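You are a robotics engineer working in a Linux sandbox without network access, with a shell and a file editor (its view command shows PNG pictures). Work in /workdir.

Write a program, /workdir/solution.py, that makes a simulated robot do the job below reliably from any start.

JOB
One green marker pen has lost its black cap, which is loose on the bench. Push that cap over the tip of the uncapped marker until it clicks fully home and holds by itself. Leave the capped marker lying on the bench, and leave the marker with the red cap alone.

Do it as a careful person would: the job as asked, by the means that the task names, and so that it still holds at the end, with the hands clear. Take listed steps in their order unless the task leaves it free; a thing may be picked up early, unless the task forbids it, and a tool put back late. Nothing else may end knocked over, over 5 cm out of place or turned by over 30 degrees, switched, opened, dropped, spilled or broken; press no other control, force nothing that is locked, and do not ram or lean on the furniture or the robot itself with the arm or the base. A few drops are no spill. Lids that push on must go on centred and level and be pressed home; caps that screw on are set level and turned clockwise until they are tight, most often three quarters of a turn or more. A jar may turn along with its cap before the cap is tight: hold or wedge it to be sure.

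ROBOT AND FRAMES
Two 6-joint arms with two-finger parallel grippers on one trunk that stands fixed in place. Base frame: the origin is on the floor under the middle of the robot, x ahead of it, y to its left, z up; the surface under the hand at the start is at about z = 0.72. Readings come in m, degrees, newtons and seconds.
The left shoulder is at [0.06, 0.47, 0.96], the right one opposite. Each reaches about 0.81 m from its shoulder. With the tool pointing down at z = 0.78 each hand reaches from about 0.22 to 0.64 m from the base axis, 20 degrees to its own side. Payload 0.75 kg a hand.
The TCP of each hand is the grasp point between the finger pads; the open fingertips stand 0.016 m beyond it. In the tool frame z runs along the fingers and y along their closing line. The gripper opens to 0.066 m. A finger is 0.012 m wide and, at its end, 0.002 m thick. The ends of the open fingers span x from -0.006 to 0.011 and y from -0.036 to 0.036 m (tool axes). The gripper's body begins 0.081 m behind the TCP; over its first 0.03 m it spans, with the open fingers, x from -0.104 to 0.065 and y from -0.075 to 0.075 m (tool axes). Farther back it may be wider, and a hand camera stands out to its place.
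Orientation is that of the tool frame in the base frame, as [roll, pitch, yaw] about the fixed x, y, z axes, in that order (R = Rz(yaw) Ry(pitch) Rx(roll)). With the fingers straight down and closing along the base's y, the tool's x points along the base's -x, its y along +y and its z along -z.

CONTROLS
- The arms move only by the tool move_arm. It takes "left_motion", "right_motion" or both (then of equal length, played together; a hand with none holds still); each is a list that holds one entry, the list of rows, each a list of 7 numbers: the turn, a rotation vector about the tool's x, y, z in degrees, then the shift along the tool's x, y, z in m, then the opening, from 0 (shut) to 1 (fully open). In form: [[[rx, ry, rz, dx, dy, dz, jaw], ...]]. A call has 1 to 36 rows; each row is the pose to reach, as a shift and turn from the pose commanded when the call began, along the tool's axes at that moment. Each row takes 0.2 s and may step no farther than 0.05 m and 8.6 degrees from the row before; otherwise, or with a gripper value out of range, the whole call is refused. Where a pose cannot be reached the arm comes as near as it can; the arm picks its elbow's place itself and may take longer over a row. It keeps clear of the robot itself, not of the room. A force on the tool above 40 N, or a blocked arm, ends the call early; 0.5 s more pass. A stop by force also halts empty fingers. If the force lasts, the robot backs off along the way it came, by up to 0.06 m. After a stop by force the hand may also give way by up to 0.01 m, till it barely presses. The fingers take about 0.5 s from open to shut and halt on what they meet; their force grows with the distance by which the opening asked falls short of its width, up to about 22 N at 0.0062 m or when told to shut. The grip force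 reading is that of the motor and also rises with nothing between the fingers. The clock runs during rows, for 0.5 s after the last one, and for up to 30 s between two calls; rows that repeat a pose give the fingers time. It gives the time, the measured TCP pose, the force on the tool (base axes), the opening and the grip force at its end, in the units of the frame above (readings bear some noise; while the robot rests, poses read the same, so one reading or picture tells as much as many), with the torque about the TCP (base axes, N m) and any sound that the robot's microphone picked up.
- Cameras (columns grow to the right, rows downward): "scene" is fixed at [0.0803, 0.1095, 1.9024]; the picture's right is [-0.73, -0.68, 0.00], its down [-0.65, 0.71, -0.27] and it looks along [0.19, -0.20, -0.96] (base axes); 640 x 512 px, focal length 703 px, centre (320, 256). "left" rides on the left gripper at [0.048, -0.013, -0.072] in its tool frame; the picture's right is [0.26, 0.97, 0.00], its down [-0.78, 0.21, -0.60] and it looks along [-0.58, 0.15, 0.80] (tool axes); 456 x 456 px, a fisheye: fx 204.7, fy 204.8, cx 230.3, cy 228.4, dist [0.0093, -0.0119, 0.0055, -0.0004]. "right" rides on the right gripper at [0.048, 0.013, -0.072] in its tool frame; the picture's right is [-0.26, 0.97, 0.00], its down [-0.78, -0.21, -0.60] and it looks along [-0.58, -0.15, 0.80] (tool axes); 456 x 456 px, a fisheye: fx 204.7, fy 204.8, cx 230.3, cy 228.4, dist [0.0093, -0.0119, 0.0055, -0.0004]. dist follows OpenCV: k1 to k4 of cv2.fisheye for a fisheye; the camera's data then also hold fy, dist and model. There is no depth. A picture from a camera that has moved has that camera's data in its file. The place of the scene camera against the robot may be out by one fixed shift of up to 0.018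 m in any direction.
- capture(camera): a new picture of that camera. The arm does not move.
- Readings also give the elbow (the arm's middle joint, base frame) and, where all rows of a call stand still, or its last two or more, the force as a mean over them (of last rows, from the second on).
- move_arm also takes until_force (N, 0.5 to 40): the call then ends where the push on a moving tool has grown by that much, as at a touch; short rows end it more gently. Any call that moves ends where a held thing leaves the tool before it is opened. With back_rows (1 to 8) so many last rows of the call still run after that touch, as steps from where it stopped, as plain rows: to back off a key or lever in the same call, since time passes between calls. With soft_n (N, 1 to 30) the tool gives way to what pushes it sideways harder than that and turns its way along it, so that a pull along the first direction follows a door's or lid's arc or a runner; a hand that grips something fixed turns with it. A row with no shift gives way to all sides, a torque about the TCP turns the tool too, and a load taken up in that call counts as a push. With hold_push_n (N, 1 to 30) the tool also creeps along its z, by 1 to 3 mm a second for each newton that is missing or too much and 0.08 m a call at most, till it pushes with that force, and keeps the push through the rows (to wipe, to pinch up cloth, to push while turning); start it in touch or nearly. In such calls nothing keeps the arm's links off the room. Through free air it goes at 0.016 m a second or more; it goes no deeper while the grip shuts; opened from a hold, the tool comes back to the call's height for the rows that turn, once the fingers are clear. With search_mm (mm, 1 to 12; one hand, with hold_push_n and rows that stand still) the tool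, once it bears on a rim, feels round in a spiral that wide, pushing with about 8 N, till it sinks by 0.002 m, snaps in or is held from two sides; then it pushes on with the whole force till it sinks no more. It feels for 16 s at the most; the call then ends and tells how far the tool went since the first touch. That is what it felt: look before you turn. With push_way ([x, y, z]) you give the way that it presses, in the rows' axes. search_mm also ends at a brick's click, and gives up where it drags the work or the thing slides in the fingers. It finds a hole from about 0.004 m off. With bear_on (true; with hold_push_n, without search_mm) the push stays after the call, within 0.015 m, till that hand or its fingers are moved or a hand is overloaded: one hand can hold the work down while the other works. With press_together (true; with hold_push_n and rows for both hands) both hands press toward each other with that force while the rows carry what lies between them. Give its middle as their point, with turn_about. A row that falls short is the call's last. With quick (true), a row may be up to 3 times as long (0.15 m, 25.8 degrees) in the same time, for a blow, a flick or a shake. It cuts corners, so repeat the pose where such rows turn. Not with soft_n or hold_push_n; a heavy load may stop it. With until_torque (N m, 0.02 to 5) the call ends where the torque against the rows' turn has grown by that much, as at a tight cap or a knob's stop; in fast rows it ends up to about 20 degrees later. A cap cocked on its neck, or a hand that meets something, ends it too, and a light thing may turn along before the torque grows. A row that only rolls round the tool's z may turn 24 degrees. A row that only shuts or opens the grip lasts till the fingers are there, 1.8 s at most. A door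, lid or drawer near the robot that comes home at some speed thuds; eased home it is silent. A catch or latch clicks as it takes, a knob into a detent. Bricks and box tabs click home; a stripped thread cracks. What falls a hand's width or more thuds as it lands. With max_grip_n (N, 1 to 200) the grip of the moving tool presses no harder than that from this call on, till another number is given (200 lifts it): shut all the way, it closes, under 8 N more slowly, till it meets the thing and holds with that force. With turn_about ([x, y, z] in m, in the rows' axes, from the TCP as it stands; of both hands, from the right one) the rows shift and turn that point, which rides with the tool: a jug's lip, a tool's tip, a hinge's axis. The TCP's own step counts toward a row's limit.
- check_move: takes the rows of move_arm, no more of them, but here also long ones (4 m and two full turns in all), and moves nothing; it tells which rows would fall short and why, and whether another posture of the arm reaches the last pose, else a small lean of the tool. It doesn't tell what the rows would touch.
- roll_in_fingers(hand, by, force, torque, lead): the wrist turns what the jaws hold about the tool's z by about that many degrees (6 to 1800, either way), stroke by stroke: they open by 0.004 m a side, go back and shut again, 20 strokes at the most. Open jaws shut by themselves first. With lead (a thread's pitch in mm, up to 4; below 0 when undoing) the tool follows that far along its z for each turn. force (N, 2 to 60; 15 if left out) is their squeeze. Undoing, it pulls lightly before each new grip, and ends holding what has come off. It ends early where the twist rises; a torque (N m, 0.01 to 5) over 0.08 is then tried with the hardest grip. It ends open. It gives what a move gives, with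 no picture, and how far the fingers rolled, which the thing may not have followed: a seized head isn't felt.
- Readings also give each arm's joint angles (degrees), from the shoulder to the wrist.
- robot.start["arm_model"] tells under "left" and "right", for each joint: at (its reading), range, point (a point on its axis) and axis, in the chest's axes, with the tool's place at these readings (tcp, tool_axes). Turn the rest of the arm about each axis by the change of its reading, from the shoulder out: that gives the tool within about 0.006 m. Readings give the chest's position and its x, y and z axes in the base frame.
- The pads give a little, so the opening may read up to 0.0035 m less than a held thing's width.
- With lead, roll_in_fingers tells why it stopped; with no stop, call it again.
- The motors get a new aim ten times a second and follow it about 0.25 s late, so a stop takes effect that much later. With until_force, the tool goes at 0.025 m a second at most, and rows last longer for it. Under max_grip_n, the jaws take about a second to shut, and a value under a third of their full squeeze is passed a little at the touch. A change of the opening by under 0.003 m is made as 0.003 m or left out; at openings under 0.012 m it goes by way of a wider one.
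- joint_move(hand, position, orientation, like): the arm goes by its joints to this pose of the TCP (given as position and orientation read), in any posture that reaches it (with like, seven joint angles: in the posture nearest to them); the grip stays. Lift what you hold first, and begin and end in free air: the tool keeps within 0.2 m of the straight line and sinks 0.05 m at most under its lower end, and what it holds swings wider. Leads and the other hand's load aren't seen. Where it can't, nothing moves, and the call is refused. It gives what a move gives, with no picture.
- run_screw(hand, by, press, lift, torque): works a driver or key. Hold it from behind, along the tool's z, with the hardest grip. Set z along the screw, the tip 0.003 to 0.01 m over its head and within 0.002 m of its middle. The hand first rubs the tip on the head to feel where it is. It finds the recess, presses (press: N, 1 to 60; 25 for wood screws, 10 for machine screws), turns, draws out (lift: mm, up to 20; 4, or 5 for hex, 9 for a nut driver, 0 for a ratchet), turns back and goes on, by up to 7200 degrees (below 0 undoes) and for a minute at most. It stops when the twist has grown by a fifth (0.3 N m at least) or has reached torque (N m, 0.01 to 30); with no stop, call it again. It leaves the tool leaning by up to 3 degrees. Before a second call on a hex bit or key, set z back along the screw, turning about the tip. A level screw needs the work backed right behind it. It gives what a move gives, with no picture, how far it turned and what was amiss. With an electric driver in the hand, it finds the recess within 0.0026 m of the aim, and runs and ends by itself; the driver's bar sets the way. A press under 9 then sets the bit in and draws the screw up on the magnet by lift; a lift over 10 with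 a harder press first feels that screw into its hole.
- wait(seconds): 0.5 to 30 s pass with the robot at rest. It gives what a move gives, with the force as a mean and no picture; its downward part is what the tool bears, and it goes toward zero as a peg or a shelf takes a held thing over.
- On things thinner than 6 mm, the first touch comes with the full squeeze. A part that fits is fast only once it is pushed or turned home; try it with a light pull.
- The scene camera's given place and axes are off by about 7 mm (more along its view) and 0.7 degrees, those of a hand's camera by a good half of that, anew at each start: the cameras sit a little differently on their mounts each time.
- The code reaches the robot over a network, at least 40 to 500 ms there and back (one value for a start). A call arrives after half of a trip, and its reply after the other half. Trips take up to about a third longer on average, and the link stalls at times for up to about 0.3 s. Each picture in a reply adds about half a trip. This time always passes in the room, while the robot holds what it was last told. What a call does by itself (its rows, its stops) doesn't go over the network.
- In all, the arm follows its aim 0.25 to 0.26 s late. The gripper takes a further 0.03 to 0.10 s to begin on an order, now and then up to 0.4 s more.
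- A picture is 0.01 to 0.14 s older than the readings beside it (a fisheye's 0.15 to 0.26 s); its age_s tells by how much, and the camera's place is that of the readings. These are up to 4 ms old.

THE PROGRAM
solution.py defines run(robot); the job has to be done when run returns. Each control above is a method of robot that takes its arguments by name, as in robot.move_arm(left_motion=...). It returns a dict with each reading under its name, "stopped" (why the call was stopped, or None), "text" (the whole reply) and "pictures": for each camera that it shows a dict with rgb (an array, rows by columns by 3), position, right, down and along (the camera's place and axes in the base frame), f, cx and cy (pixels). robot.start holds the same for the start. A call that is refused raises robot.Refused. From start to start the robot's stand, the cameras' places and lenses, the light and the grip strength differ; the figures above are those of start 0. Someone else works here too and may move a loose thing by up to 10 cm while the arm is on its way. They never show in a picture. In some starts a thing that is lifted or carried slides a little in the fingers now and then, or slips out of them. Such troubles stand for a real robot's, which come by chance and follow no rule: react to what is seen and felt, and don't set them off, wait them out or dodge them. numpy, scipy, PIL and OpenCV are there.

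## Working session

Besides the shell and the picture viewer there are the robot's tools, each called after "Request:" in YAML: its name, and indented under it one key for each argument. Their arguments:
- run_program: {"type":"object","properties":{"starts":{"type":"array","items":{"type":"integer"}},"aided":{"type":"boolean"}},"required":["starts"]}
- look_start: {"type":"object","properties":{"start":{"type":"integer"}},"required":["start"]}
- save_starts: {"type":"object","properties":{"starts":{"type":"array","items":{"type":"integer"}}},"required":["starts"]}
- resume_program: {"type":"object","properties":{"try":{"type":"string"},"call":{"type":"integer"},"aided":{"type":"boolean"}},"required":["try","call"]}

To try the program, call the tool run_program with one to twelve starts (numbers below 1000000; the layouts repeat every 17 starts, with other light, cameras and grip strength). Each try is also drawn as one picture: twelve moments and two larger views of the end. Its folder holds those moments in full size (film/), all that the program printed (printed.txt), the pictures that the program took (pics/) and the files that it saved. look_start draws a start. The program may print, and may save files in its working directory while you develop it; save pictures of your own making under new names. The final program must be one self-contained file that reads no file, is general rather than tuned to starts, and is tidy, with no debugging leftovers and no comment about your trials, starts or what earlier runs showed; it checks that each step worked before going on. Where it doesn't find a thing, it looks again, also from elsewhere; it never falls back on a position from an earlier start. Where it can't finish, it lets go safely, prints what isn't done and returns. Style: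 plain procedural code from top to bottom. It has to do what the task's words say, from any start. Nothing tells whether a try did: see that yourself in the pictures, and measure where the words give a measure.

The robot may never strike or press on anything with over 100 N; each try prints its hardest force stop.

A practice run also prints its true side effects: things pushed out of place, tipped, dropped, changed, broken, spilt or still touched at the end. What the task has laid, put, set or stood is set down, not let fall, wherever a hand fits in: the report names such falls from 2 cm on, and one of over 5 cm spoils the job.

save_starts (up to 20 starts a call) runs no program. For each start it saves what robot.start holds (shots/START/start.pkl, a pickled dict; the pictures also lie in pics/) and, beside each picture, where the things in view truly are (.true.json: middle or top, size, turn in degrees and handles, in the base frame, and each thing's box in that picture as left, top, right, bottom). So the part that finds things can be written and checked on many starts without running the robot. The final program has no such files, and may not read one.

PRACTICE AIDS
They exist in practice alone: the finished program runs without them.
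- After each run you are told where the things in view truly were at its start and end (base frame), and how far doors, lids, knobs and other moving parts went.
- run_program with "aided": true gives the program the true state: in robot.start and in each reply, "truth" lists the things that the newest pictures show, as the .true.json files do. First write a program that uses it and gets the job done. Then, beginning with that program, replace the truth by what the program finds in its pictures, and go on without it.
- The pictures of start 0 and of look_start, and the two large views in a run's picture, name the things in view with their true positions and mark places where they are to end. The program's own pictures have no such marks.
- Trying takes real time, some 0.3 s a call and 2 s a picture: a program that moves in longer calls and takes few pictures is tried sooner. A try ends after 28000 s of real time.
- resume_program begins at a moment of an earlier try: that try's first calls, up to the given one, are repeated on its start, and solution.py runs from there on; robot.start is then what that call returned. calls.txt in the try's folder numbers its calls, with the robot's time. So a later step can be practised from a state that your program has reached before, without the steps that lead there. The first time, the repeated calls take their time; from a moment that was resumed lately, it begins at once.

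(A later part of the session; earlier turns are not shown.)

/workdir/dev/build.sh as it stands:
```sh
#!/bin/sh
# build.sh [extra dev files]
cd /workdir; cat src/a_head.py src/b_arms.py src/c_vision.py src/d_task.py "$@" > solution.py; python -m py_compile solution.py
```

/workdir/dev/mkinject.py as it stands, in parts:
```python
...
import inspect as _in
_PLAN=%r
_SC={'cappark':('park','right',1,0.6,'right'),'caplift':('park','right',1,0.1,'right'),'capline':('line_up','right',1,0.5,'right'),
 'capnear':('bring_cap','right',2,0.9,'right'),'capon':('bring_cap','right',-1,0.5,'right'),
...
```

View /workdir/view/final028.png

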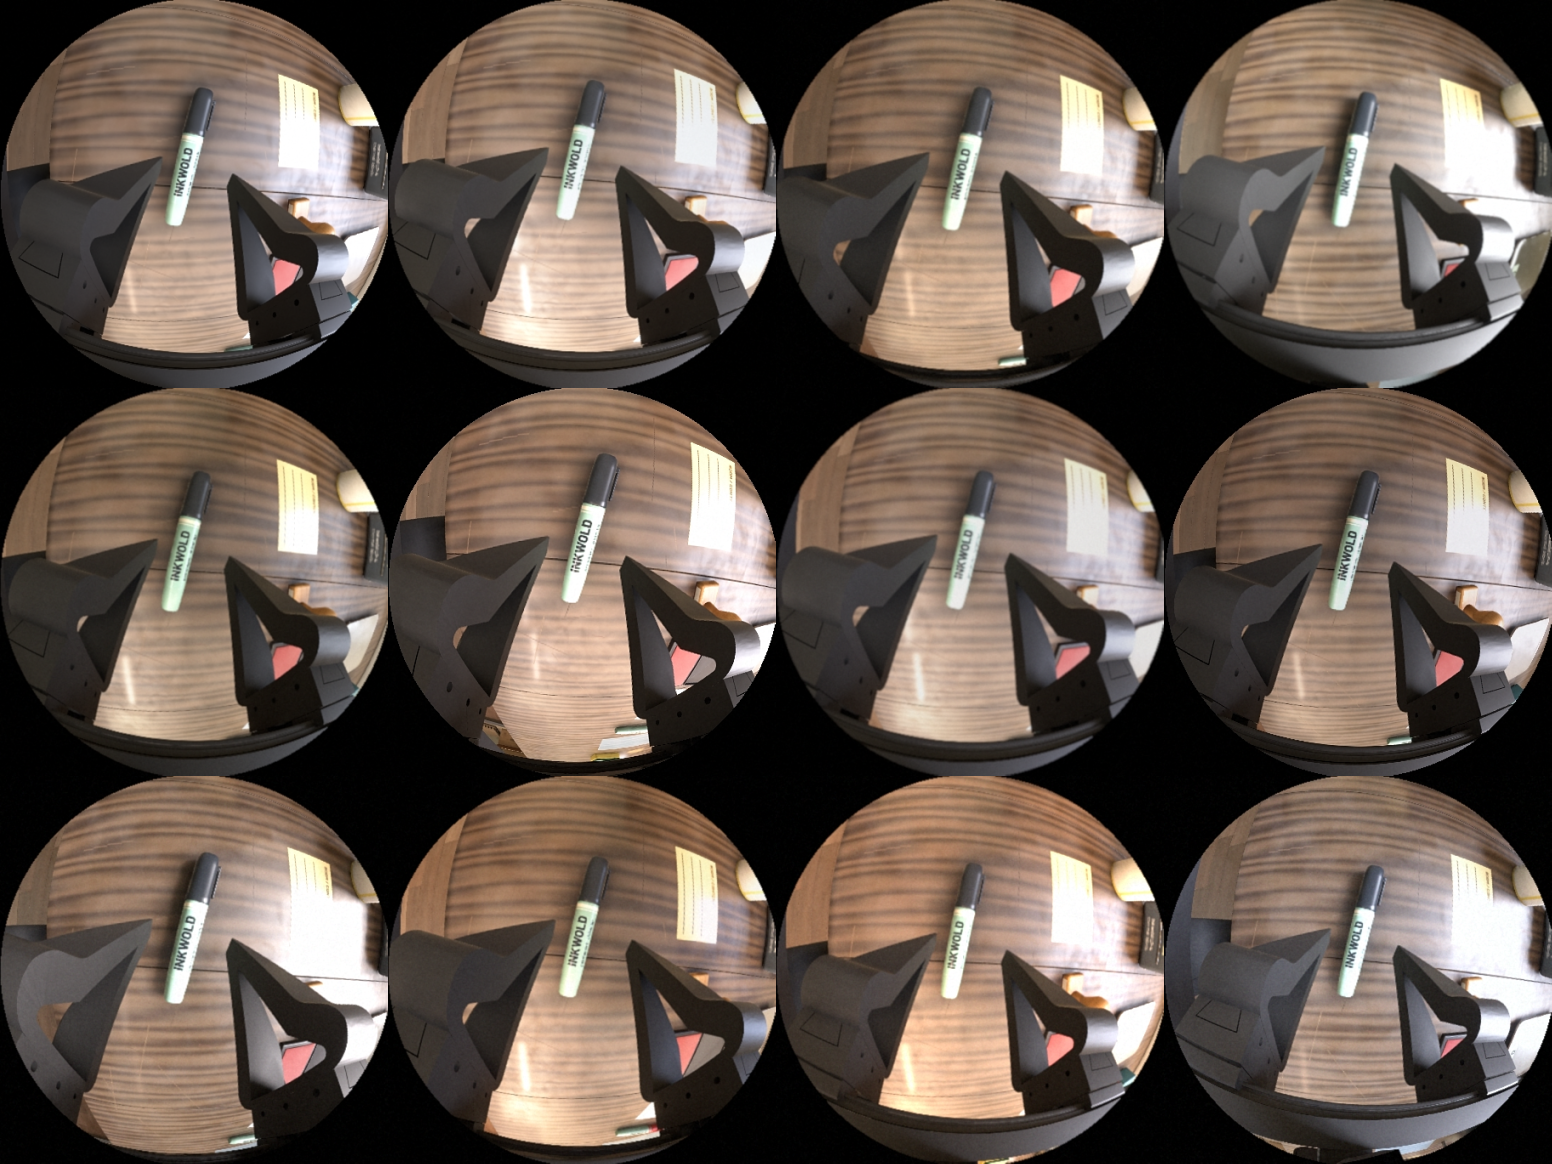

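```bash
cd /workdir; cat dev/inject.py; echo ------; cat dev/wrap.py; ls runs | grep -E "^02[3-5]"
```

```text
# ---- dev fault injection
import inspect as _in
_PLAN={(0.322, -0.125): 'none', (0.336, -0.19): 'ccarry', (0.347, -0.271): 'mput,0.36,-0.03,80,-110', (0.408, -0.212): 'mput,0.30,-0.01,80,-110', (0.375, -0.117): 'mput,0.42,0.02,80,70', (0.381, -0.123): 'lens,0.007', (0.378, -0.157): 'cstart', (0.389, -0.151): 'ccarry'}
_SC={'cappark':('park','right',1,0.6,'right'),'caplift':('park','right',1,0.1,'right'),'capline':('line_up','right',1,0.5,'right'),
 'capnear':('bring_cap','right',2,0.9,'right'),'capon':('bring_cap','right',-1,0.5,'right'),
 'mcarry':('line_up','left',1,0.5,'left'),'mlift':('line_up','left',1,0.15,'left'),'mend':('line_up','left',1,0.95,'left'),'mnear':('bring_cap','right',2,0.9,'left'),
 'mon':('bring_cap','right',-1,0.5,'left'),
 'ccarry':('lay','left',1,0.5,'left'),'cstart':('lay','left',1,0.1,'left')}
def _scen(rig):
    st=rig['robot'].start; key=min(_PLAN,key=lambda q:abs(q[0]-st['left_position'][0])+abs(q[1]-st['right_position'][1]))
    return _PLAN[key].split(',')
_CNT=[0]; _reach=reach
def reach(rig,side,goal,*a,**k):
    name=_scen(rig)[0]
    if name in _SC:
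        fn,sd,nth,share,hand=_SC[name]
        fr=_in.stack()[1]
        if fr.function==fn and side==sd and _CNT[0]<99:
            _CNT[0]+=1
            if _CNT[0]==nth or (nth<0 and fr.frame.f_locals.get('gap')==0.007):
                _CNT[0]=100
                path=waypoints(rig,side,posture(rig[side],goal),40)
                _reach(rig,side,forward(rig[side],path[int(share*39)])[0],tries=1)
                rows=[[0]*6+[0.5]]*4+[[0]*7]*4
                take_readings(rig,rig['robot'].move_arm(**{hand+'_motion':[rows]}))
                print('INJECTED',name,rig[hand]['opening'])
    return _reach(rig,side,goal,*a,**k)
_FL=[0]; _DONE=set(); _hover=hover; _find=find; _cap_marker=cap_marker; _plan_grip=plan_grip
def find(rig,side,thing):
    name,*v=_scen(rig); out=_find(rig,side,thing)
    if len(v)==1 and v[0]=='flip' and thing=='cap' and not stands(out) and _FL[0]<2:
        _FL[0]+=1; print('INJECTED flip'); return out@shifted(FLIP,-0.0475*UP)
    if name=='far' and side not in _DONE:
        _DONE.add(side); print('INJECTED far',thing); return shifted(out,[float(v[0]),float(v[1])*OUTWARD[side],0])
    return out
def hover(rig,side,thing,su):
    name,*v=_scen(rig); out=_hover(rig,side,thing,su)
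    if name=='late' and side not in _DONE:
        _DONE.add(side); print('INJECTED late',thing); return shifted(out[0],[float(v[0]),float(v[1])*OUTWARD[side],0]),out[1],out[2]
    return out
_calibrate=calibrate
def calibrate(rig,side):
    name,*v=_scen(rig); _calibrate(rig,side)
    if name=='lens': rig[side]['lens']=rig[side]['lens']+[0,0,float(v[0])]; print('INJECTED lens')
def cap_marker(rig):
    global plan_grip
    name,*v=_scen(rig)
    if name in ('mput','cput') and not _DONE:
        _DONE.add(1); x,y,h,ang=map(float,(v+[0])[:4])
        if name=='mput':
            plan_grip=lambda *a:(grip_of(ang,0.009,0.032),UP)
            try: take(rig,'left','marker',points_ahead)
            finally: plan_grip=_plan_grip
            lay(rig,'left','marker',frame(np.array([x,y,rig['left']['taken'][2,3]])+0.03*heading(h),heading(h),UP)); rig['left']['home']=None
        else:
            take(rig,'right','cap',points_ahead); t=rig['right']['taken']
            lay(rig,'right','cap',frame([x,y,t[2,3]],-UP,heading(h))); rig['right']['home']=None
        make_room(rig); print('INJECTED',name,v)
    _cap_marker(rig)
------

# ---- dev wrapper
import pickle as _pk, time as _tm
_LOG=[]; _T=[0]
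_TR=[]
def _p(*a): _TR.append(' '.join(['%5.1f'%_T[0],*map(str,a)]))
_print=print
def print(*a): _p('>>>',*a); _print(*a)
def _truth(r):
    t=r.get('truth')
    if not t: return ''
    t=t['things'] if isinstance(t,dict) else t
    return ' '.join('%s%s t%d'%(o['name'][0],o['centre'],o['tilt']) for o in t if o['name'].startswith('black') or (o['name']=='marker cap' and o['centre'][0]<0.56))
class _Proxy:
    def __init__(s,robot): s.r=robot; s.start=robot.start; s.Refused=robot.Refused; _LOG.append(('start',{},robot.start)); s.n=0; s.last=None
    def __getattr__(s,name):
        def call(**kw):
            r=getattr(s.r,name)(**kw); s.n+=1; _LOG.append((name,kw,r)); _T[0]=r.get('time_s',_T[0])
            extra=[l[:200] for l in r['text'].split('\n') if not l.startswith(('left','right','chest','time','stops so far'))] if name!='capture' else []
            if extra: _p('#%d'%s.n,extra)
            if name=='capture' and _truth(r) and _truth(r)!=s.last: s.last=_truth(r); _p('#%d'%s.n,'   truth',_truth(r))
            return r
        return call
def _trace(name,show):
    f=globals()[name]
    def g(*a,**k):
        out=f(*a,**k); _LOG.append(('note',name,show(out,*a))); _p('#%d'%_R[0].n,name,_LOG[-1][2]); return out
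    globals()[name]=g
def _f(v,k=1): return np.round(np.asarray(v)*k,3 if k==1 else 1).tolist()
def _g(g): return 'ang %.0f at %s'%(np.degrees(np.arctan2(g[0,2],g[2,2])),_f(g[:3,3],1e3)) if g is not None else None
_R=[None]; _LAST={}
_loc=locate
def locate(*a,**k):
    out=_loc(*a,**k); _LAST.setdefault('loc',[]).append(out[1]); return out
_fit=fit
def fit(*a,**k):
    out=_fit(*a,**k); _LAST['sh']=out[1]; _LAST['views']=a[0](out[0]); return out
_trace('survey',lambda o,c,t,h:'%s %s'%(t,[(round(float(s),2),_f(p[:3,3]),np.round(p[:3,2],1).tolist()) for s,p in o[:1]+[x for x in o if apart(x[1],o[0][1])[0]>0.015][:1]]))
_trace('check_grip',lambda o,rig,s,t:'%s %s %.2f'%(t,_g(rig[s]['grip']),max(_LAST['loc'][-9:])))
_trace('take',lambda o,rig,s,t,su:'%s %s %s'%(s,_f(rig[s]['taken'][:3,3]),_f(rig[s]['taken'][:3,2])))
_fp=fit_pair
def fit_pair(*a):
    o=_fp(*a); _LAST.setdefault('fp',[]).append(o); return o
def _sh(rig):
    f=_LAST.pop('fp'); return [x[3] for x in f if x[0] is rig['left']['grip']][0]+[len(f)]
_trace('measure_pair',lambda o,rig,b:'off %s %s sh %s | %s | %s'%(_f(o[1][:3,3],1e3),_f(o[1][:2,2],57.3),np.round(_sh(rig),2).tolist(),_g(rig['left']['grip']),_g(rig['right']['grip'])))
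_trace('push',lambda o,rig,f,n:'%d depth %.1f'%(f,1e3*cap_depth(rig)))
_trace('calibrate',lambda o,rig,s:str(_f(rig[s]['lens'],1e3)))
_trace('lay',lambda o,rig,s,t,p:t)
_run=run
def run(robot):
    _R[0]=_Proxy(robot)
    try: _run(_R[0])
    finally: _pk.dump(_LOG,open('log.pkl','wb')); open('trace.txt','w').write('\n'.join(_TR)+'\n')
_trace('lens_offset',lambda o,c,op:'%s %.2f n=%d'%(_f(o[0],1e3),o[1],len(c)))
_trace('ease_off',lambda o,rig,s,g:'%s blocked %.1f'%(s,1e3*(rig[s]['pose'][2,3]-g[2,3])))
025_start0
025_start1
025_start12
025_start15
025_start3
025_start4
025_start7
025_start8
```

```bash
cd /workdir; cp dev/inject.py dev/inject_025.py; python - <<'E'
import re
s=open('dev/inject.py').read()
plan={(0.322, -0.125): 'cappark', (0.336, -0.19): 'capline', (0.347, -0.271): 'mcarry', (0.408, -0.212): 'mnear', (0.375, -0.117): 'capon', (0.381, -0.123): 'late,0.05,0.06', (0.378, -0.157): 'mon', (0.389, -0.151): 'ccarry'}
s=re.sub(r'_PLAN=.*\n','_PLAN=%r\n'%plan,s,count=1)
open('dev/inject.py','w').write(s)
E
dev/build.sh dev/wrap.py dev/inject.py; tail -3 solution.py | cut -c1-120
```

```text
            lay(rig,'right','cap',frame([x,y,t[2,3]],-UP,heading(h))); rig['right']['home']=None
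        make_room(rig); print('INJECTED',name,v)
    _cap_marker(rig)
```

Request:
run_program:
  starts: [0,1,3,4,7,8,12,15]
  aided: true

```text
start 0: the program ran to its end; ended at 177 s after 103 calls; force stops 0; side effects: none; picture: runs/029_start0/film.png
truly, at the start (base frame, m): black-ink marker pen middle [0.359, 0.061, 0.73], turned -53.0 degrees; marker cap middle [0.35, -0.18, 0.744], turned -90.0 degrees; red-ink marker pen middle [0.535, -0.352, 0.73], turned 168.0 degrees; contents card middle [0.56, -0.25, 0.72], turned -104.0 degrees; marker cap middle [0.587, -0.363, 0.731], turned 168.0 degrees; ink pad middle [0.525, -0.11, 0.726], turned -90.0 degrees; rubber stamp middle [0.515, 0.0, 0.759], turned -82.0 degrees; contents card middle [0.505, 0.13, 0.72], turned -86.0 degrees; ink pad lid middle [0.597, -0.11, 0.732], turned to 170.0 degrees (shut 0.0, open 175.0); polythene sleeve middle [0.56, -0.5, 0.72], its own corners [[0.461, -0.435, 0.72], [0.469, -0.575, 0.72], [0.659, -0.565, 0.72], [0.651, -0.425, 0.72]], 100% lying open; postal scale tare button middle [0.696, -0.178, 0.739], slid to -0.0 (shut 0.0, open 0.002); second bench drawer middle [0.416, -0.37, 0.589], slid to 0.0 (shut 0.0, open 0.32); label roll middle [0.63, 0.2, 0.771], turned -90.0 degrees; first bench drawer middle [0.416, 0.067, 0.589], slid to 0.0 (shut 0.0, open 0.32); print button middle [0.738, 0.075, 0.808], slid to -0.0 (shut 0.0, open 0.003); printer switch middle [0.74, 0.168, 0.809], turned to -10.0 degrees (shut -10.0, open 10.0)
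truly, at the end (base frame, m): black-ink marker pen middle [0.357, 0.06, 0.73], turned -178.0 degrees; marker cap middle [0.364, 0.112, 0.731], turned -7.0 degrees; contents card middle [0.505, 0.13, 0.72], turned -86.0 degrees; red-ink marker pen middle [0.535, -0.352, 0.73], turned 168.0 degrees; contents card middle [0.56, -0.25, 0.72], turned -104.0 degrees; ink pad middle [0.525, -0.11, 0.726], turned -90.0 degrees; label roll middle [0.63, 0.2, 0.771], turned -90.0 degrees; marker cap middle [0.587, -0.363, 0.731], turned 168.0 degrees; rubber stamp middle [0.515, 0.0, 0.759], turned -82.0 degrees; ink pad lid middle [0.597, -0.11, 0.732], turned to 170.0 degrees (shut 0.0, open 175.0); second bench drawer middle [0.416, -0.37, 0.589], slid to 0.0 (shut 0.0, open 0.32); first bench drawer middle [0.416, 0.067, 0.589], slid to 0.0 (shut 0.0, open 0.32); polythene sleeve middle [0.56, -0.5, 0.72], its own corners [[0.461, -0.435, 0.72], [0.469, -0.575, 0.72], [0.659, -0.565, 0.72], [0.651, -0.425, 0.72]], 100% lying open; postal scale tare button middle [0.696, -0.178, 0.739], slid to -0.0 (shut 0.0, open 0.002); printer switch middle [0.74, 0.168, 0.809], turned to -10.0 degrees (shut -10.0, open 10.0)
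truly, parts that move: ink pad lid turns from 0 (shut) to 175 (open) degrees: 170 at the start, 170 to 170 on the way, 170 at the end; postal scale tare button slides from 0 (shut) to 2 (open) mm: -0 at the start, -0 to -0 on the way, -0 at the end; second bench drawer slides from 0 (shut) to 320 (open) mm: 0 at the start, 0 to 0 on the way, 0 at the end; first bench drawer slides from 0 (shut) to 320 (open) mm: 0 at the start, 0 to 0 on the way, 0 at the end; print button slides from 0 (shut) to 3 (open) mm: -0 at the start, -0 to -0 on the way, -0 at the end; printer switch turns from -10 (shut) to 10 (open) degrees: -10 at the start, -10 to -10 on the way, -10 at the end
INJECTED mcarry 0.0
Trouble: the marker slipped out.
The cap is on and the marker lies on the bench.

start 1: the program ran to its end; ended at 170 s after 84 calls; force stops 0; side effects: none; picture: runs/029_start1/film.png
truly, at the start (base frame, m): black-ink marker pen middle [0.359, 0.161, 0.73], turned -53.0 degrees; marker cap middle [0.35, -0.08, 0.744], turned -90.0 degrees; rubber stamp middle [0.515, 0.1, 0.759], turned -82.0 degrees; contents card middle [0.505, 0.23, 0.72], turned -86.0 degrees; ink pad middle [0.525, -0.01, 0.726], turned -90.0 degrees; contents card middle [0.56, -0.15, 0.72], turned -104.0 degrees; red-ink marker pen middle [0.535, -0.252, 0.73], turned 168.0 degrees; ink pad lid middle [0.597, -0.01, 0.732], turned to 170.0 degrees (shut 0.0, open 175.0); marker cap middle [0.587, -0.263, 0.731], turned 168.0 degrees; label roll middle [0.63, 0.3, 0.771], turned -90.0 degrees; first bench drawer middle [0.416, 0.167, 0.589], slid to 0.0 (shut 0.0, open 0.32); print button middle [0.738, 0.175, 0.808], slid to -0.0 (shut 0.0, open 0.003); second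 bench drawer middle [0.416, -0.27, 0.589], slid to 0.0 (shut 0.0, open 0.32); printer switch middle [0.74, 0.268, 0.809], turned to -10.0 degrees (shut -10.0, open 10.0); polythene sleeve middle [0.56, -0.4, 0.72], its own corners [[0.461, -0.335, 0.72], [0.469, -0.475, 0.72], [0.658, -0.465, 0.72], [0.651, -0.325, 0.72]], 100% lying open
truly, at the end (base frame, m): black-ink marker pen middle [0.353, 0.16, 0.73], turned -137.0 degrees; marker cap middle [0.359, 0.213, 0.731], turned -7.0 degrees; contents card middle [0.505, 0.23, 0.72], turned -86.0 degrees; red-ink marker pen middle [0.535, -0.252, 0.73], turned 168.0 degrees; rubber stamp middle [0.515, 0.1, 0.759], turned -82.0 degrees; contents card middle [0.56, -0.15, 0.72], turned -104.0 degrees; marker cap middle [0.587, -0.263, 0.731], turned 168.0 degrees; second bench drawer middle [0.416, -0.27, 0.589], slid to 0.0 (shut 0.0, open 0.32); first bench drawer middle [0.416, 0.167, 0.589], slid to 0.0 (shut 0.0, open 0.32); label roll middle [0.63, 0.3, 0.771], turned -90.0 degrees; polythene sleeve middle [0.56, -0.4, 0.72], its own corners [[0.461, -0.335, 0.72], [0.469, -0.475, 0.72], [0.658, -0.465, 0.72], [0.651, -0.325, 0.72]], 100% lying open; ink pad middle [0.525, -0.01, 0.726], turned -90.0 degrees; ink pad lid middle [0.597, -0.01, 0.732], turned to 170.0 degrees (shut 0.0, open 175.0); sponge middle [0.51, -0.56, 0.736]
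truly, parts that move: ink pad lid turns from 0 (shut) to 175 (open) degrees: 170 at the start, 170 to 170 on the way, 170 at the end; first bench drawer slides from 0 (shut) to 320 (open) mm: 0 at the start, 0 to 0 on the way, 0 at the end; print button slides from 0 (shut) to 3 (open) mm: -0 at the start, -0 to -0 on the way, -0 at the end; second bench drawer slides from 0 (shut) to 320 (open) mm: 0 at the start, 0 to 0 on the way, 0 at the end; printer switch turns from -10 (shut) to 10 (open) degrees: -10 at the start, -10 to -10 on the way, -10 at the end; postal scale tare button slides from 0 (shut) to 2 (open) mm: -0 at the start, -0 to -0 on the way, -0 at the end
INJECTED capon 0.02
The cap is on and the marker lies on the bench.

start 3: the program ran to its end; ended at 432 s after 245 calls; force stops 0; side effects: marker was pushed out of place; marker is still touched; picture: runs/029_start3/film.png
truly, at the start (base frame, m): black-ink marker pen middle [0.359, 0.061, 0.73], turned -53.0 degrees; marker cap middle [0.35, -0.18, 0.744], turned -90.0 degrees; rubber stamp middle [0.515, 0.0, 0.759], turned -82.0 degrees; contents card middle [0.505, 0.13, 0.72], turned -86.0 degrees; ink pad middle [0.525, -0.11, 0.726], turned -90.0 degrees; contents card middle [0.56, -0.25, 0.72], turned -104.0 degrees; red-ink marker pen middle [0.535, -0.352, 0.73], turned 168.0 degrees; ink pad lid middle [0.597, -0.11, 0.732], turned to 170.0 degrees (shut 0.0, open 175.0); label roll middle [0.63, 0.2, 0.771], turned -90.0 degrees; marker cap middle [0.587, -0.363, 0.731], turned 168.0 degrees; print button middle [0.738, 0.075, 0.808], slid to -0.0 (shut 0.0, open 0.003); first bench drawer middle [0.416, 0.067, 0.589], slid to 0.0 (shut 0.0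, open 0.32); printer switch middle [0.74, 0.168, 0.809], turned to -10.0 degrees (shut -10.0, open 10.0); polythene sleeve middle [0.56, -0.5, 0.72], its own corners [[0.461, -0.435, 0.72], [0.469, -0.575, 0.72], [0.658, -0.565, 0.72], [0.651, -0.425, 0.72]], 100% lying open; label printer middle [0.819, 0.12, 0.762], turned -90.0 degrees
truly, at the end (base frame, m): marker cap middle [0.353, -0.182, 0.744], turned -92.0 degrees; contents card middle [0.505, 0.13, 0.72], turned -86.0 degrees; red-ink marker pen middle [0.535, -0.352, 0.73], turned 168.0 degrees; contents card middle [0.56, -0.25, 0.72], turned -104.0 degrees; ink pad middle [0.525, -0.11, 0.726], turned -90.0 degrees; label roll middle [0.63, 0.2, 0.771], turned -90.0 degrees; marker cap middle [0.587, -0.363, 0.731], turned 168.0 degrees; rubber stamp middle [0.515, 0.0, 0.759], turned -82.0 degrees; ink pad lid middle [0.597, -0.11, 0.732], turned to 170.0 degrees (shut 0.0, open 175.0); first bench drawer middle [0.416, 0.067, 0.589], slid to 0.0 (shut 0.0, open 0.32); polythene sleeve middle [0.56, -0.5, 0.72], its own corners [[0.461, -0.435, 0.72], [0.469, -0.575, 0.72], [0.658, -0.565, 0.72], [0.651, -0.425, 0.72]], 100% lying open; printer switch middle [0.74, 0.168, 0.809], turned to -10.0 degrees (shut -10.0, open 10.0); print button middle [0.738, 0.075, 0.808], slid to -0.0 (shut 0.0, open 0.003)
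truly, parts that move: ink pad lid turns from 0 (shut) to 175 (open) degrees: 170 at the start, 170 to 170 on the way, 170 at the end; print button slides from 0 (shut) to 3 (open) mm: -0 at the start, -0 to -0 on the way, -0 at the end; first bench drawer slides from 0 (shut) to 320 (open) mm: 0 at the start, 0 to 0 on the way, 0 at the end; printer switch turns from -10 (shut) to 10 (open) degrees: -10 at the start, -10 to -10 on the way, -10 at the end; postal scale tare button slides from 0 (shut) to 2 (open) mm: -0 at the start, -0 to -0 on the way, -0 at the end; label printer lid turns from 0 (shut) to 100 (open) degrees: -0 at the start, -0 to -0 on the way, -0 at the end; near end flap turns from -88 (shut) to 168 (open) degrees: 168 at the start, 168 to 168 on the way, 168 at the end
INJECTED mnear 0.0
Trouble: the marker slipped out.
Trouble: the marker is nowhere to be seen.
Trouble: the marker is nowhere to be seen.
Trouble: the marker is nowhere to be seen.
Trouble: the marker is nowhere to be seen.
Trouble: the marker is nowhere to be seen.
Trouble: the marker is nowhere to be seen.
Trouble: the marker is nowhere to be seen.
Trouble: the marker is nowhere to be seen.
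Not done: the cap is not on the marker.

start 4: the program ran to its end; ended at 140 s after 84 calls; force stops 0; side effects: none; picture: runs/029_start4/film.png
truly, at the start (base frame, m): black-ink marker pen middle [0.359, 0.161, 0.73], turned -53.0 degrees; marker cap middle [0.35, -0.08, 0.744], turned -90.0 degrees; red-ink marker pen middle [0.535, -0.252, 0.73], turned 168.0 degrees; contents card middle [0.56, -0.15, 0.72], turned -104.0 degrees; ink pad middle [0.525, -0.01, 0.726], turned -90.0 degrees; rubber stamp middle [0.515, 0.1, 0.759], turned -82.0 degrees; marker cap middle [0.587, -0.263, 0.731], turned 168.0 degrees; contents card middle [0.505, 0.23, 0.72], turned -86.0 degrees; ink pad lid middle [0.597, -0.01, 0.732], turned to 170.0 degrees (shut 0.0, open 175.0); label roll middle [0.63, 0.3, 0.771], turned -90.0 degrees; polythene sleeve middle [0.56, -0.4, 0.72], its own corners [[0.461, -0.335, 0.72], [0.469, -0.475, 0.72], [0.658, -0.465, 0.72], [0.651, -0.325, 0.72]], 100% lying open; second bench drawer middle [0.416, -0.27, 0.589], slid to 0.0 (shut 0.0, open 0.32); print button middle [0.738, 0.175, 0.808], slid to -0.0 (shut 0.0, open 0.003); printer switch middle [0.74, 0.268, 0.809], turned to -10.0 degrees (shut -10.0, open 10.0); first bench drawer middle [0.416, 0.167, 0.589], slid to 0.0 (shut 0.0, open 0.32)
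truly, at the end (base frame, m): black-ink marker pen middle [0.358, 0.158, 0.73], turned -59.0 degrees; marker cap middle [0.365, 0.21, 0.731], turned -8.0 degrees; contents card middle [0.505, 0.23, 0.72], turned -86.0 degrees; red-ink marker pen middle [0.535, -0.252, 0.73], turned 168.0 degrees; rubber stamp middle [0.515, 0.1, 0.759], turned -82.0 degrees; contents card middle [0.56, -0.15, 0.72], turned -104.0 degrees; marker cap middle [0.587, -0.263, 0.731], turned 168.0 degrees; second bench drawer middle [0.416, -0.27, 0.589], slid to 0.0 (shut 0.0, open 0.32); label roll middle [0.63, 0.3, 0.771], turned -90.0 degrees; first bench drawer middle [0.416, 0.167, 0.589], slid to 0.0 (shut 0.0, open 0.32); polythene sleeve middle [0.56, -0.4, 0.72], its own corners [[0.461, -0.335, 0.72], [0.469, -0.475, 0.72], [0.658, -0.465, 0.72], [0.651, -0.325, 0.72]], 100% lying open; ink pad middle [0.525, -0.01, 0.726], turned -90.0 degrees; ink pad lid middle [0.597, -0.01, 0.732], turned to 170.0 degrees (shut 0.0, open 175.0); sponge middle [0.51, -0.56, 0.736]; print button middle [0.738, 0.175, 0.808], slid to -0.0 (shut 0.0, open 0.003)
truly, parts that move: ink pad lid turns from 0 (shut) to 175 (open) degrees: 170 at the start, 170 to 170 on the way, 170 at the end; second bench drawer slides from 0 (shut) to 320 (open) mm: 0 at the start, 0 to 0 on the way, 0 at the end; print button slides from 0 (shut) to 3 (open) mm: -0 at the start, -0 to -0 on the way, -0 at the end; printer switch turns from -10 (shut) to 10 (open) degrees: -10 at the start, -10 to -10 on the way, -10 at the end; first bench drawer slides from 0 (shut) to 320 (open) mm: 0 at the start, 0 to 0 on the way, 0 at the end; postal scale tare button slides from 0 (shut) to 2 (open) mm: -0 at the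 start, -0 to -0 on the way, -0 at the end
INJECTED mon 0.0183
The cap is on and the marker lies on the bench.

start 7: the program ran to its end; ended at 195 s after 99 calls; force stops 0; side effects: none; picture: runs/029_start7/film.png
truly, at the start (base frame, m): black-ink marker pen middle [0.359, 0.161, 0.73], turned -53.0 degrees; marker cap middle [0.35, -0.08, 0.744], turned -90.0 degrees; rubber stamp middle [0.515, 0.1, 0.759], turned -82.0 degrees; ink pad middle [0.525, -0.01, 0.726], turned -90.0 degrees; contents card middle [0.56, -0.15, 0.72], turned -104.0 degrees; red-ink marker pen middle [0.535, -0.252, 0.73], turned 168.0 degrees; contents card middle [0.505, 0.23, 0.72], turned -86.0 degrees; ink pad lid middle [0.597, -0.01, 0.732], turned to 170.0 degrees (shut 0.0, open 175.0); marker cap middle [0.587, -0.263, 0.731], turned 168.0 degrees; label roll middle [0.63, 0.3, 0.771], turned -90.0 degrees; postal scale tare button middle [0.696, -0.078, 0.739], slid to -0.0 (shut 0.0, open 0.002); print button middle [0.738, 0.175, 0.808], slid to -0.0 (shut 0.0, open 0.003); polythene sleeve middle [0.56, -0.4, 0.72], its own corners [[0.461, -0.335, 0.72], [0.469, -0.475, 0.72], [0.658, -0.465, 0.72], [0.651, -0.325, 0.72]], 100% lying open; printer switch middle [0.74, 0.268, 0.809], turned to -10.0 degrees (shut -10.0, open 10.0)
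truly, at the end (base frame, m): black-ink marker pen middle [0.361, 0.157, 0.73], turned -13.0 degrees; marker cap middle [0.369, 0.209, 0.73], turned -9.0 degrees; contents card middle [0.505, 0.23, 0.72], turned -86.0 degrees; red-ink marker pen middle [0.535, -0.252, 0.73], turned 168.0 degrees; rubber stamp middle [0.515, 0.1, 0.759], turned -82.0 degrees; contents card middle [0.56, -0.15, 0.72], turned -104.0 degrees; marker cap middle [0.587, -0.263, 0.731], turned 168.0 degrees; label roll middle [0.63, 0.3, 0.771], turned -90.0 degrees; polythene sleeve middle [0.56, -0.4, 0.72], its own corners [[0.461, -0.335, 0.72], [0.469, -0.475, 0.72], [0.658, -0.465, 0.72], [0.651, -0.325, 0.72]], 100% lying open; ink pad middle [0.525, -0.01, 0.726], turned -90.0 degrees; ink pad lid middle [0.597, -0.01, 0.732], turned to 170.0 degrees (shut 0.0, open 175.0); sponge middle [0.51, -0.56, 0.736]; printer switch middle [0.74, 0.268, 0.809], turned to -10.0 degrees (shut -10.0, open 10.0); print button middle [0.738, 0.175, 0.808], slid to -0.0 (shut 0.0, open 0.003); postal scale tare button middle [0.696, -0.078, 0.739], slid to -0.0 (shut 0.0, open 0.002)
truly, parts that move: ink pad lid turns from 0 (shut) to 175 (open) degrees: 170 at the start, 170 to 170 on the way, 170 at the end; postal scale tare button slides from 0 (shut) to 2 (open) mm: -0 at the start, -0 to -0 on the way, -0 at the end; print button slides from 0 (shut) to 3 (open) mm: -0 at the start, -0 to -0 on the way, -0 at the end; printer switch turns from -10 (shut) to 10 (open) degrees: -10 at the start, -10 to -10 on the way, -10 at the end
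INJECTED late cap
Trouble: the cap is no longer under the hand.
INJECTED late marker
Trouble: the marker is no longer under the hand.
The cap is on and the marker lies on the bench.

start 8: the program ran to its end; ended at 186 s after 101 calls; force stops 0; side effects: none; picture: runs/029_start8/film.png
truly, at the start (base frame, m): black-ink marker pen middle [0.359, 0.111, 0.73], turned -53.0 degrees; contents card middle [0.505, 0.18, 0.72], turned -86.0 degrees; rubber stamp middle [0.515, 0.05, 0.759], turned -82.0 degrees; marker cap middle [0.35, -0.13, 0.744], turned -90.0 degrees; label roll middle [0.63, 0.25, 0.771], turned -90.0 degrees; ink pad middle [0.525, -0.06, 0.726], turned -90.0 degrees; first bench drawer middle [0.416, 0.117, 0.589], slid to 0.0 (shut 0.0, open 0.32); ink pad lid middle [0.597, -0.06, 0.732], turned to 170.0 degrees (shut 0.0, open 175.0); print button middle [0.738, 0.125, 0.808], slid to -0.0 (shut 0.0, open 0.003); printer switch middle [0.74, 0.218, 0.809], turned to -10.0 degrees (shut -10.0, open 10.0); red-ink marker pen middle [0.535, -0.302, 0.73], turned 168.0 degrees; contents card middle [0.56, -0.2, 0.72], turned -104.0 degrees; marker cap middle [0.587, -0.313, 0.731], turned 168.0 degrees; label printer middle [0.819, 0.17, 0.762], turned -90.0 degrees
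truly, at the end (base frame, m): black-ink marker pen middle [0.358, 0.11, 0.73], turned -11.0 degrees; marker cap middle [0.368, 0.162, 0.73], turned 61.0 degrees; contents card middle [0.505, 0.18, 0.72], turned -86.0 degrees; red-ink marker pen middle [0.535, -0.302, 0.73], turned 168.0 degrees; contents card middle [0.56, -0.2, 0.72], turned -104.0 degrees; rubber stamp middle [0.515, 0.05, 0.759], turned -82.0 degrees; ink pad middle [0.525, -0.06, 0.726], turned -90.0 degrees; marker cap middle [0.587, -0.313, 0.731], turned 168.0 degrees; label roll middle [0.63, 0.25, 0.771], turned -90.0 degrees; second bench drawer middle [0.416, -0.32, 0.589], slid to 0.0 (shut 0.0, open 0.32); first bench drawer middle [0.416, 0.117, 0.589], slid to 0.0 (shut 0.0, open 0.32); polythene sleeve middle [0.56, -0.45, 0.72], its own corners [[0.461, -0.385, 0.72], [0.469, -0.525, 0.72], [0.658, -0.515, 0.72], [0.651, -0.375, 0.72]], 100% lying open; ink pad lid middle [0.597, -0.06, 0.732], turned to 170.0 degrees (shut 0.0, open 175.0); sponge middle [0.51, -0.61, 0.736]
truly, parts that move: first bench drawer slides from 0 (shut) to 320 (open) mm: 0 at the start, 0 to 0 on the way, 0 at the end; ink pad lid turns from 0 (shut) to 175 (open) degrees: 170 at the start, 170 to 170 on the way, 170 at the end; print button slides from 0 (shut) to 3 (open) mm: -0 at the start, -0 to -0 on the way, -0 at the end; printer switch turns from -10 (shut) to 10 (open) degrees: -10 at the start, -10 to -10 on the way, -10 at the end; second bench drawer slides from 0 (shut) to 320 (open) mm: 0 at the start, 0 to 0 on the way, 0 at the end; postal scale tare button slides from 0 (shut) to 2 (open) mm: -0 at the start, -0 to -0 on the way, -0 at the end
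INJECTED ccarry 0.0
Trouble: the marker slipped out.
The cap is on and the marker lies on the bench.

start 12: the program ran to its end; ended at 199 s after 113 calls; force stops 0; side effects: none; picture: runs/029_start12/film.png
truly, at the start (base frame, m): black-ink marker pen middle [0.359, 0.111, 0.73], turned -53.0 degrees; marker cap middle [0.35, -0.13, 0.744], turned -90.0 degrees; ink pad middle [0.525, -0.06, 0.726], turned -90.0 degrees; rubber stamp middle [0.515, 0.05, 0.759], turned -82.0 degrees; contents card middle [0.505, 0.18, 0.72], turned -86.0 degrees; contents card middle [0.56, -0.2, 0.72], turned -104.0 degrees; red-ink marker pen middle [0.535, -0.302, 0.73], turned 168.0 degrees; ink pad lid middle [0.597, -0.06, 0.732], turned to 170.0 degrees (shut 0.0, open 175.0); label roll middle [0.63, 0.25, 0.771], turned -90.0 degrees; marker cap middle [0.587, -0.313, 0.731], turned 168.0 degrees
truly, at the end (base frame, m): black-ink marker pen middle [0.362, 0.109, 0.73], turned -13.0 degrees; marker cap middle [0.369, 0.161, 0.731], turned -103.0 degrees; contents card middle [0.505, 0.18, 0.72], turned -86.0 degrees; red-ink marker pen middle [0.535, -0.302, 0.73], turned 168.0 degrees; contents card middle [0.56, -0.2, 0.72], turned -104.0 degrees; rubber stamp middle [0.515, 0.05, 0.759], turned -82.0 degrees; ink pad middle [0.525, -0.06, 0.726], turned -90.0 degrees; marker cap middle [0.587, -0.313, 0.731], turned 168.0 degrees; label roll middle [0.63, 0.25, 0.771], turned -90.0 degrees; second bench drawer middle [0.416, -0.32, 0.589], slid to 0.0 (shut 0.0, open 0.32); first bench drawer middle [0.416, 0.117, 0.589], slid to 0.0 (shut 0.0, open 0.32); polythene sleeve middle [0.56, -0.45, 0.72], its own corners [[0.461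, -0.385, 0.72], [0.469, -0.525, 0.72], [0.658, -0.515, 0.72], [0.651, -0.375, 0.72]], 100% lying open; ink pad lid middle [0.597, -0.06, 0.732], turned to 170.0 degrees (shut 0.0, open 175.0); postal scale tare button middle [0.696, -0.128, 0.739], slid to -0.0 (shut 0.0, open 0.002); print button middle [0.738, 0.125, 0.808], slid to -0.0 (shut 0.0, open 0.003); sponge middle [0.51, -0.61, 0.736]
truly, parts that move: ink pad lid turns from 0 (shut) to 175 (open) degrees: 170 at the start, 170 to 170 on the way, 170 at the end; second bench drawer slides from 0 (shut) to 320 (open) mm: 0 at the start, 0 to 0 on the way, 0 at the end; first bench drawer slides from 0 (shut) to 320 (open) mm: 0 at the start, 0 to 0 on the way, 0 at the end; printer switch turns from -10 (shut) to 10 (open) degrees: -10 at the start, -10 to -10 on the way, -10 at the end; print button slides from 0 (shut) to 3 (open) mm: -0 at the start, -0 to -0 on the way, -0 at the end; postal scale tare button slides from 0 (shut) to 2 (open) mm: -0 at the start, -0 to -0 on the way, -0 at the end
INJECTED cappark 0.0
Trouble: the cap slipped out.
The cap is on and the marker lies on the bench.

start 15: the program ran to its end; ended at 247 s after 132 calls; force stops 0; side effects: none; picture: runs/029_start15/film.png
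truly, at the start (base frame, m): black-ink marker pen middle [0.359, 0.111, 0.73], turned -53.0 degrees; marker cap middle [0.35, -0.13, 0.744], turned -90.0 degrees; rubber stamp middle [0.515, 0.05, 0.759], turned -82.0 degrees; contents card middle [0.505, 0.18, 0.72], turned -86.0 degrees; red-ink marker pen middle [0.535, -0.302, 0.73], turned 168.0 degrees; contents card middle [0.56, -0.2, 0.72], turned -104.0 degrees; ink pad middle [0.525, -0.06, 0.726], turned -90.0 degrees; marker cap middle [0.587, -0.313, 0.731], turned 168.0 degrees; ink pad lid middle [0.597, -0.06, 0.732], turned to 170.0 degrees (shut 0.0, open 175.0); label roll middle [0.63, 0.25, 0.771], turned -90.0 degrees; first bench drawer middle [0.416, 0.117, 0.589], slid to 0.0 (shut 0.0, open 0.32); postal scale tare button middle [0.696, -0.128, 0.739], slid to -0.0 (shut 0.0, open 0.002); print button middle [0.738, 0.125, 0.808], slid to -0.0 (shut 0.0, open 0.003); polythene sleeve middle [0.56, -0.45, 0.72], its own corners [[0.461, -0.385, 0.72], [0.469, -0.525, 0.72], [0.659, -0.515, 0.72], [0.651, -0.375, 0.72]], 100% lying open
truly, at the end (base frame, m): black-ink marker pen middle [0.358, 0.109, 0.73], turned -15.0 degrees; marker cap middle [0.366, 0.161, 0.731], turned 76.0 degrees; contents card middle [0.505, 0.18, 0.72], turned -86.0 degrees; red-ink marker pen middle [0.535, -0.302, 0.73], turned 168.0 degrees; contents card middle [0.56, -0.2, 0.72], turned -104.0 degrees; rubber stamp middle [0.515, 0.05, 0.759], turned -82.0 degrees; ink pad middle [0.525, -0.06, 0.726], turned -90.0 degrees; marker cap middle [0.587, -0.313, 0.731], turned 168.0 degrees; label roll middle [0.63, 0.25, 0.771], turned -90.0 degrees; second bench drawer middle [0.416, -0.32, 0.589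], slid to 0.0 (shut 0.0, open 0.32); first bench drawer middle [0.416, 0.117, 0.589], slid to 0.0 (shut 0.0, open 0.32); polythene sleeve middle [0.56, -0.45, 0.72], its own corners [[0.461, -0.385, 0.72], [0.469, -0.525, 0.72], [0.659, -0.515, 0.72], [0.651, -0.375, 0.72]], 100% lying open; ink pad lid middle [0.597, -0.06, 0.732], turned to 170.0 degrees (shut 0.0, open 175.0); postal scale tare button middle [0.696, -0.128, 0.739], slid to -0.0 (shut 0.0, open 0.002); sponge middle [0.51, -0.61, 0.736]
truly, parts that move: ink pad lid turns from 0 (shut) to 175 (open) degrees: 170 at the start, 170 to 170 on the way, 170 at the end; first bench drawer slides from 0 (shut) to 320 (open) mm: 0 at the start, 0 to 0 on the way, 0 at the end; postal scale tare button slides from 0 (shut) to 2 (open) mm: -0 at the start, -0 to -0 on the way, -0 at the end; print button slides from 0 (shut) to 3 (open) mm: -0 at the start, -0 to -0 on the way, -0 at the end; second bench drawer slides from 0 (shut) to 320 (open) mm: 0 at the start, 0 to 0 on the way, 0 at the end; printer switch turns from -10 (shut) to 10 (open) degrees: -10 at the start, -10 to -10 on the way, -10 at the end
INJECTED capline 0.0
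Trouble: the cap slipped out.
The cap is on and the marker lies on the bench.
```

View /workdir/runs/029_start3/film.png

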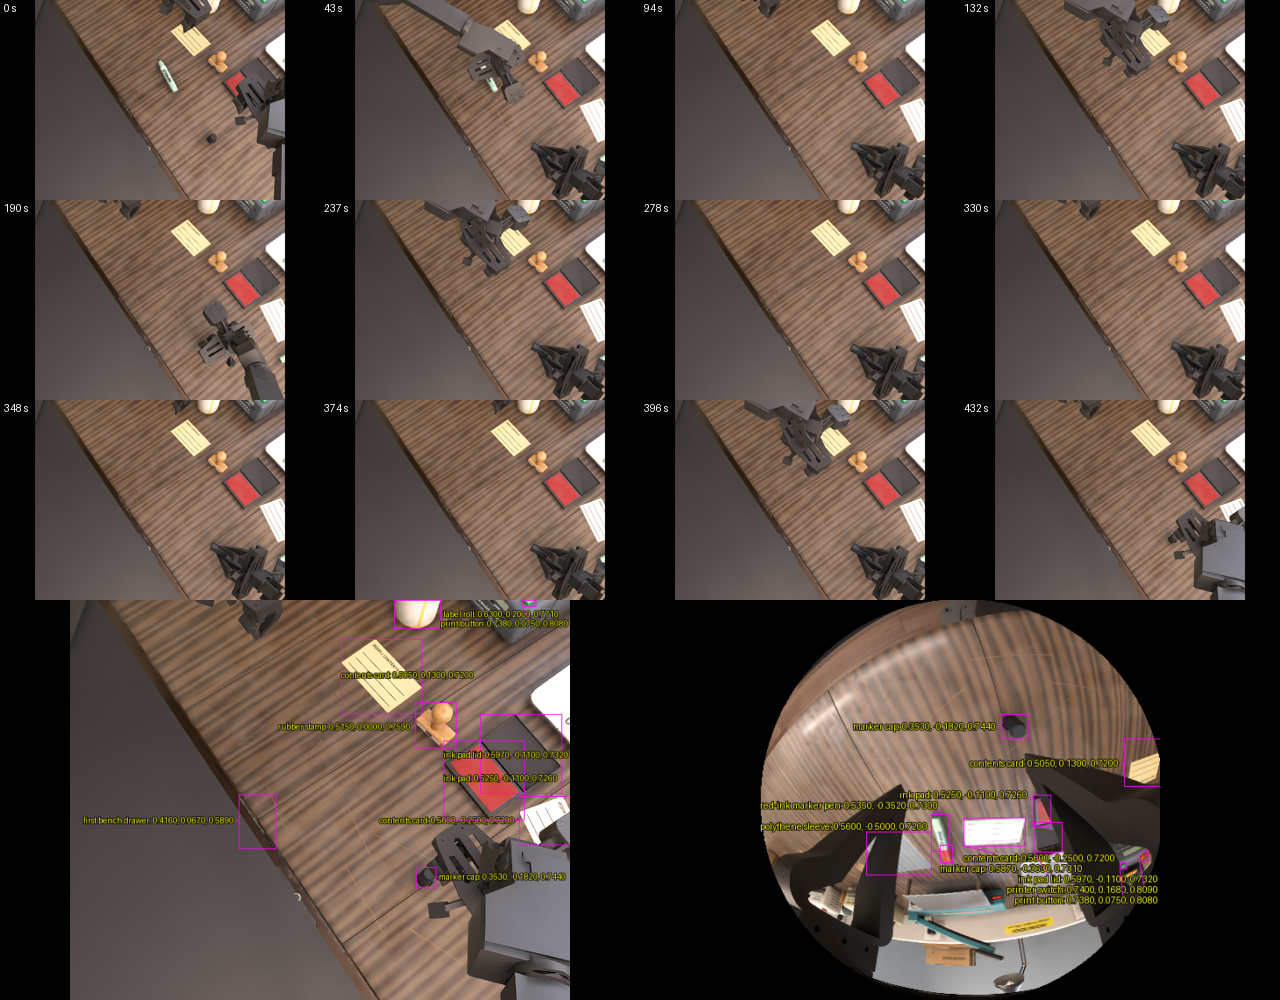

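```bash
cd /workdir; cp dev/final_candidate_1.py solution.py; sed -n 18,70p runs/029_start3/trace.txt | cut -c1-220; ls runs/029_start3/pics | sed -n 40,90p | tr '\n' ' '
```

```text
 57.0 #35 take left [0.367, 0.092, 0.731] [0.135, 0.99, 0.049]
 67.8 #38    truth b[0.323, 0.021, 0.773] t75 m[0.337, -0.22, 0.783] t74
 67.8 #38 check_grip marker ang 75 at [35.4, 1.4, 18.8] 0.86
 71.0 #40    truth b[0.323, 0.021, 0.773] t75 m[0.369, -0.075, 0.798] t71
 71.0 #40 check_grip cap ang 27 at [9.7, -0.3, 34.0] 0.86
 71.0 #41    truth b[0.323, 0.021, 0.774] t75 m[0.37, -0.074, 0.798] t71
 71.0 #42 measure_pair off [-2.3, 5.4, 55.8] [2.4, -0.6] sh [0.86, 0.86, 0.78, 0.87, 1.0] | ang 76 at [35.0, 1.2, 18.3] | ang 25 at [9.4, 0.3, 33.6]
 74.2 #45    truth b[0.323, 0.021, 0.774] t75 m[0.365, -0.06, 0.8] t74
 74.2 #46 measure_pair off [-0.4, 0.2, 41.6] [2.3, -0.1] sh [0.87, 0.84, 0.8, 0.78, 1.0] | ang 76 at [35.1, 0.9, 18.6] | ang 22 at [10.1, -0.0, 32.1]
 79.0 #48 ['heard: thud, thud']
 79.0 >>> INJECTED mnear 0.0
 79.8 >>> Trouble: the marker slipped out.
 94.7 #56    truth b[0.091, 0.039, 0.15] t90 m[0.343, -0.219, 0.783] t75
 94.7 #57 survey marker []
 99.1 #59    truth b[0.091, 0.039, 0.15] t90 m[0.342, -0.22, 0.784] t75
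 99.1 #60 survey marker []
105.1 #63 survey marker []
110.8 #66 survey marker []
115.9 #68    truth b[0.091, 0.039, 0.15] t90 m[0.343, -0.221, 0.785] t75
115.9 #69 survey marker []
115.9 >>> Trouble: the marker is nowhere to be seen.
122.0 #73    truth b[0.091, 0.039, 0.15] t90 m[0.342, -0.219, 0.786] t75
122.0 #74 survey marker []
125.9 #77 survey marker []
132.4 #80 survey marker []
138.5 #83 survey marker []
144.3 #85    truth b[0.091, 0.039, 0.15] t90 m[0.342, -0.219, 0.787] t75
144.3 #86 survey marker []
144.3 >>> Trouble: the marker is nowhere to be seen.
155.2 #90    truth m[0.352, -0.181, 0.765] t4
155.2 #90 check_grip cap ang 30 at [10.2, 0.5, 34.1] 0.83
157.2 #92    truth m[0.349, -0.182, 0.75] t3
157.2 #92 check_grip cap ang 28 at [10.3, 0.1, 33.6] 0.88
160.5 #94 ease_off right blocked 6.3
164.3 #96 lay cap
169.1 #98    truth m[0.35, -0.18, 0.744] t0
169.1 #99 survey cap [(2.21, [0.343, -0.18, 0.728], [0.0, 0.0, -1.0]), (0.99, [0.339, -0.231, 0.73], [-0.0, 0.1, -1.0])]
179.8 #102 survey cap [(2.26, [0.352, -0.179, 0.721], [0.0, -0.0, -1.0])]
192.0 #110    truth m[0.351, -0.18, 0.744] t0
192.0 #110 check_grip cap ang 26 at [13.9, 0.2, 32.5] 0.80
193.8 #111 take right [0.352, -0.18, 0.721] [0.011, -0.065, -0.998]
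199.4 #113    truth m[0.341, -0.218, 0.785] t73
199.4 #114 survey marker []
203.1 #116    truth m[0.34, -0.218, 0.784] t73
203.1 #117 survey marker []
209.0 #119    truth m[0.339, -0.219, 0.784] t73
209.0 #120 survey marker []
215.2 #122    truth m[0.339, -0.219, 0.783] t73
215.2 #123 survey marker []
221.4 #125    truth m[0.338, -0.219, 0.783] t73
221.4 #126 survey marker []
221.4 >>> Trouble: the marker is nowhere to be seen.
227.0 #130    truth m[0.341, -0.219, 0.784] t72
038_left.png 041_left.json 041_left.png 046_left.json 046_left.png 049_right.json 049_right.png 050_left.json 050_left.png 051_right.json 051_right.png 054_left.json 054_left.png 055_right.json 055_right.png 068_scene.json 068_scene.png 069_left.json 069_left.png 071_scene.json 071_scene.png 072_left.json 072_left.png 075_scene.json 075_scene.png 076_left.json 076_left.png 079_scene.json 079_scene.png 080_left.json 080_left.png 082_scene.json 082_scene.png 083_left.json 083_left.png 087_scene.json 087_scene.png 088_left.json 088_left.png 090_scene.json 090_scene.png 091_left.json 091_left.png 093_scene.json 093_scene.png 094_left.json 094_left.png 096_scene.json 096_scene.png 097_left.json 097_left.png 
```

```bash
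cd /workdir; dev/build.sh; cmp solution.py dev/final_candidate_1.py && cmp solution.py runs/028_start70001/solution.py && echo "identical to the file of run 028"; grep -c -E "INJECT|_PLAN|_Proxy" solution.py
```

```text
identical to the file of run 028
0
```

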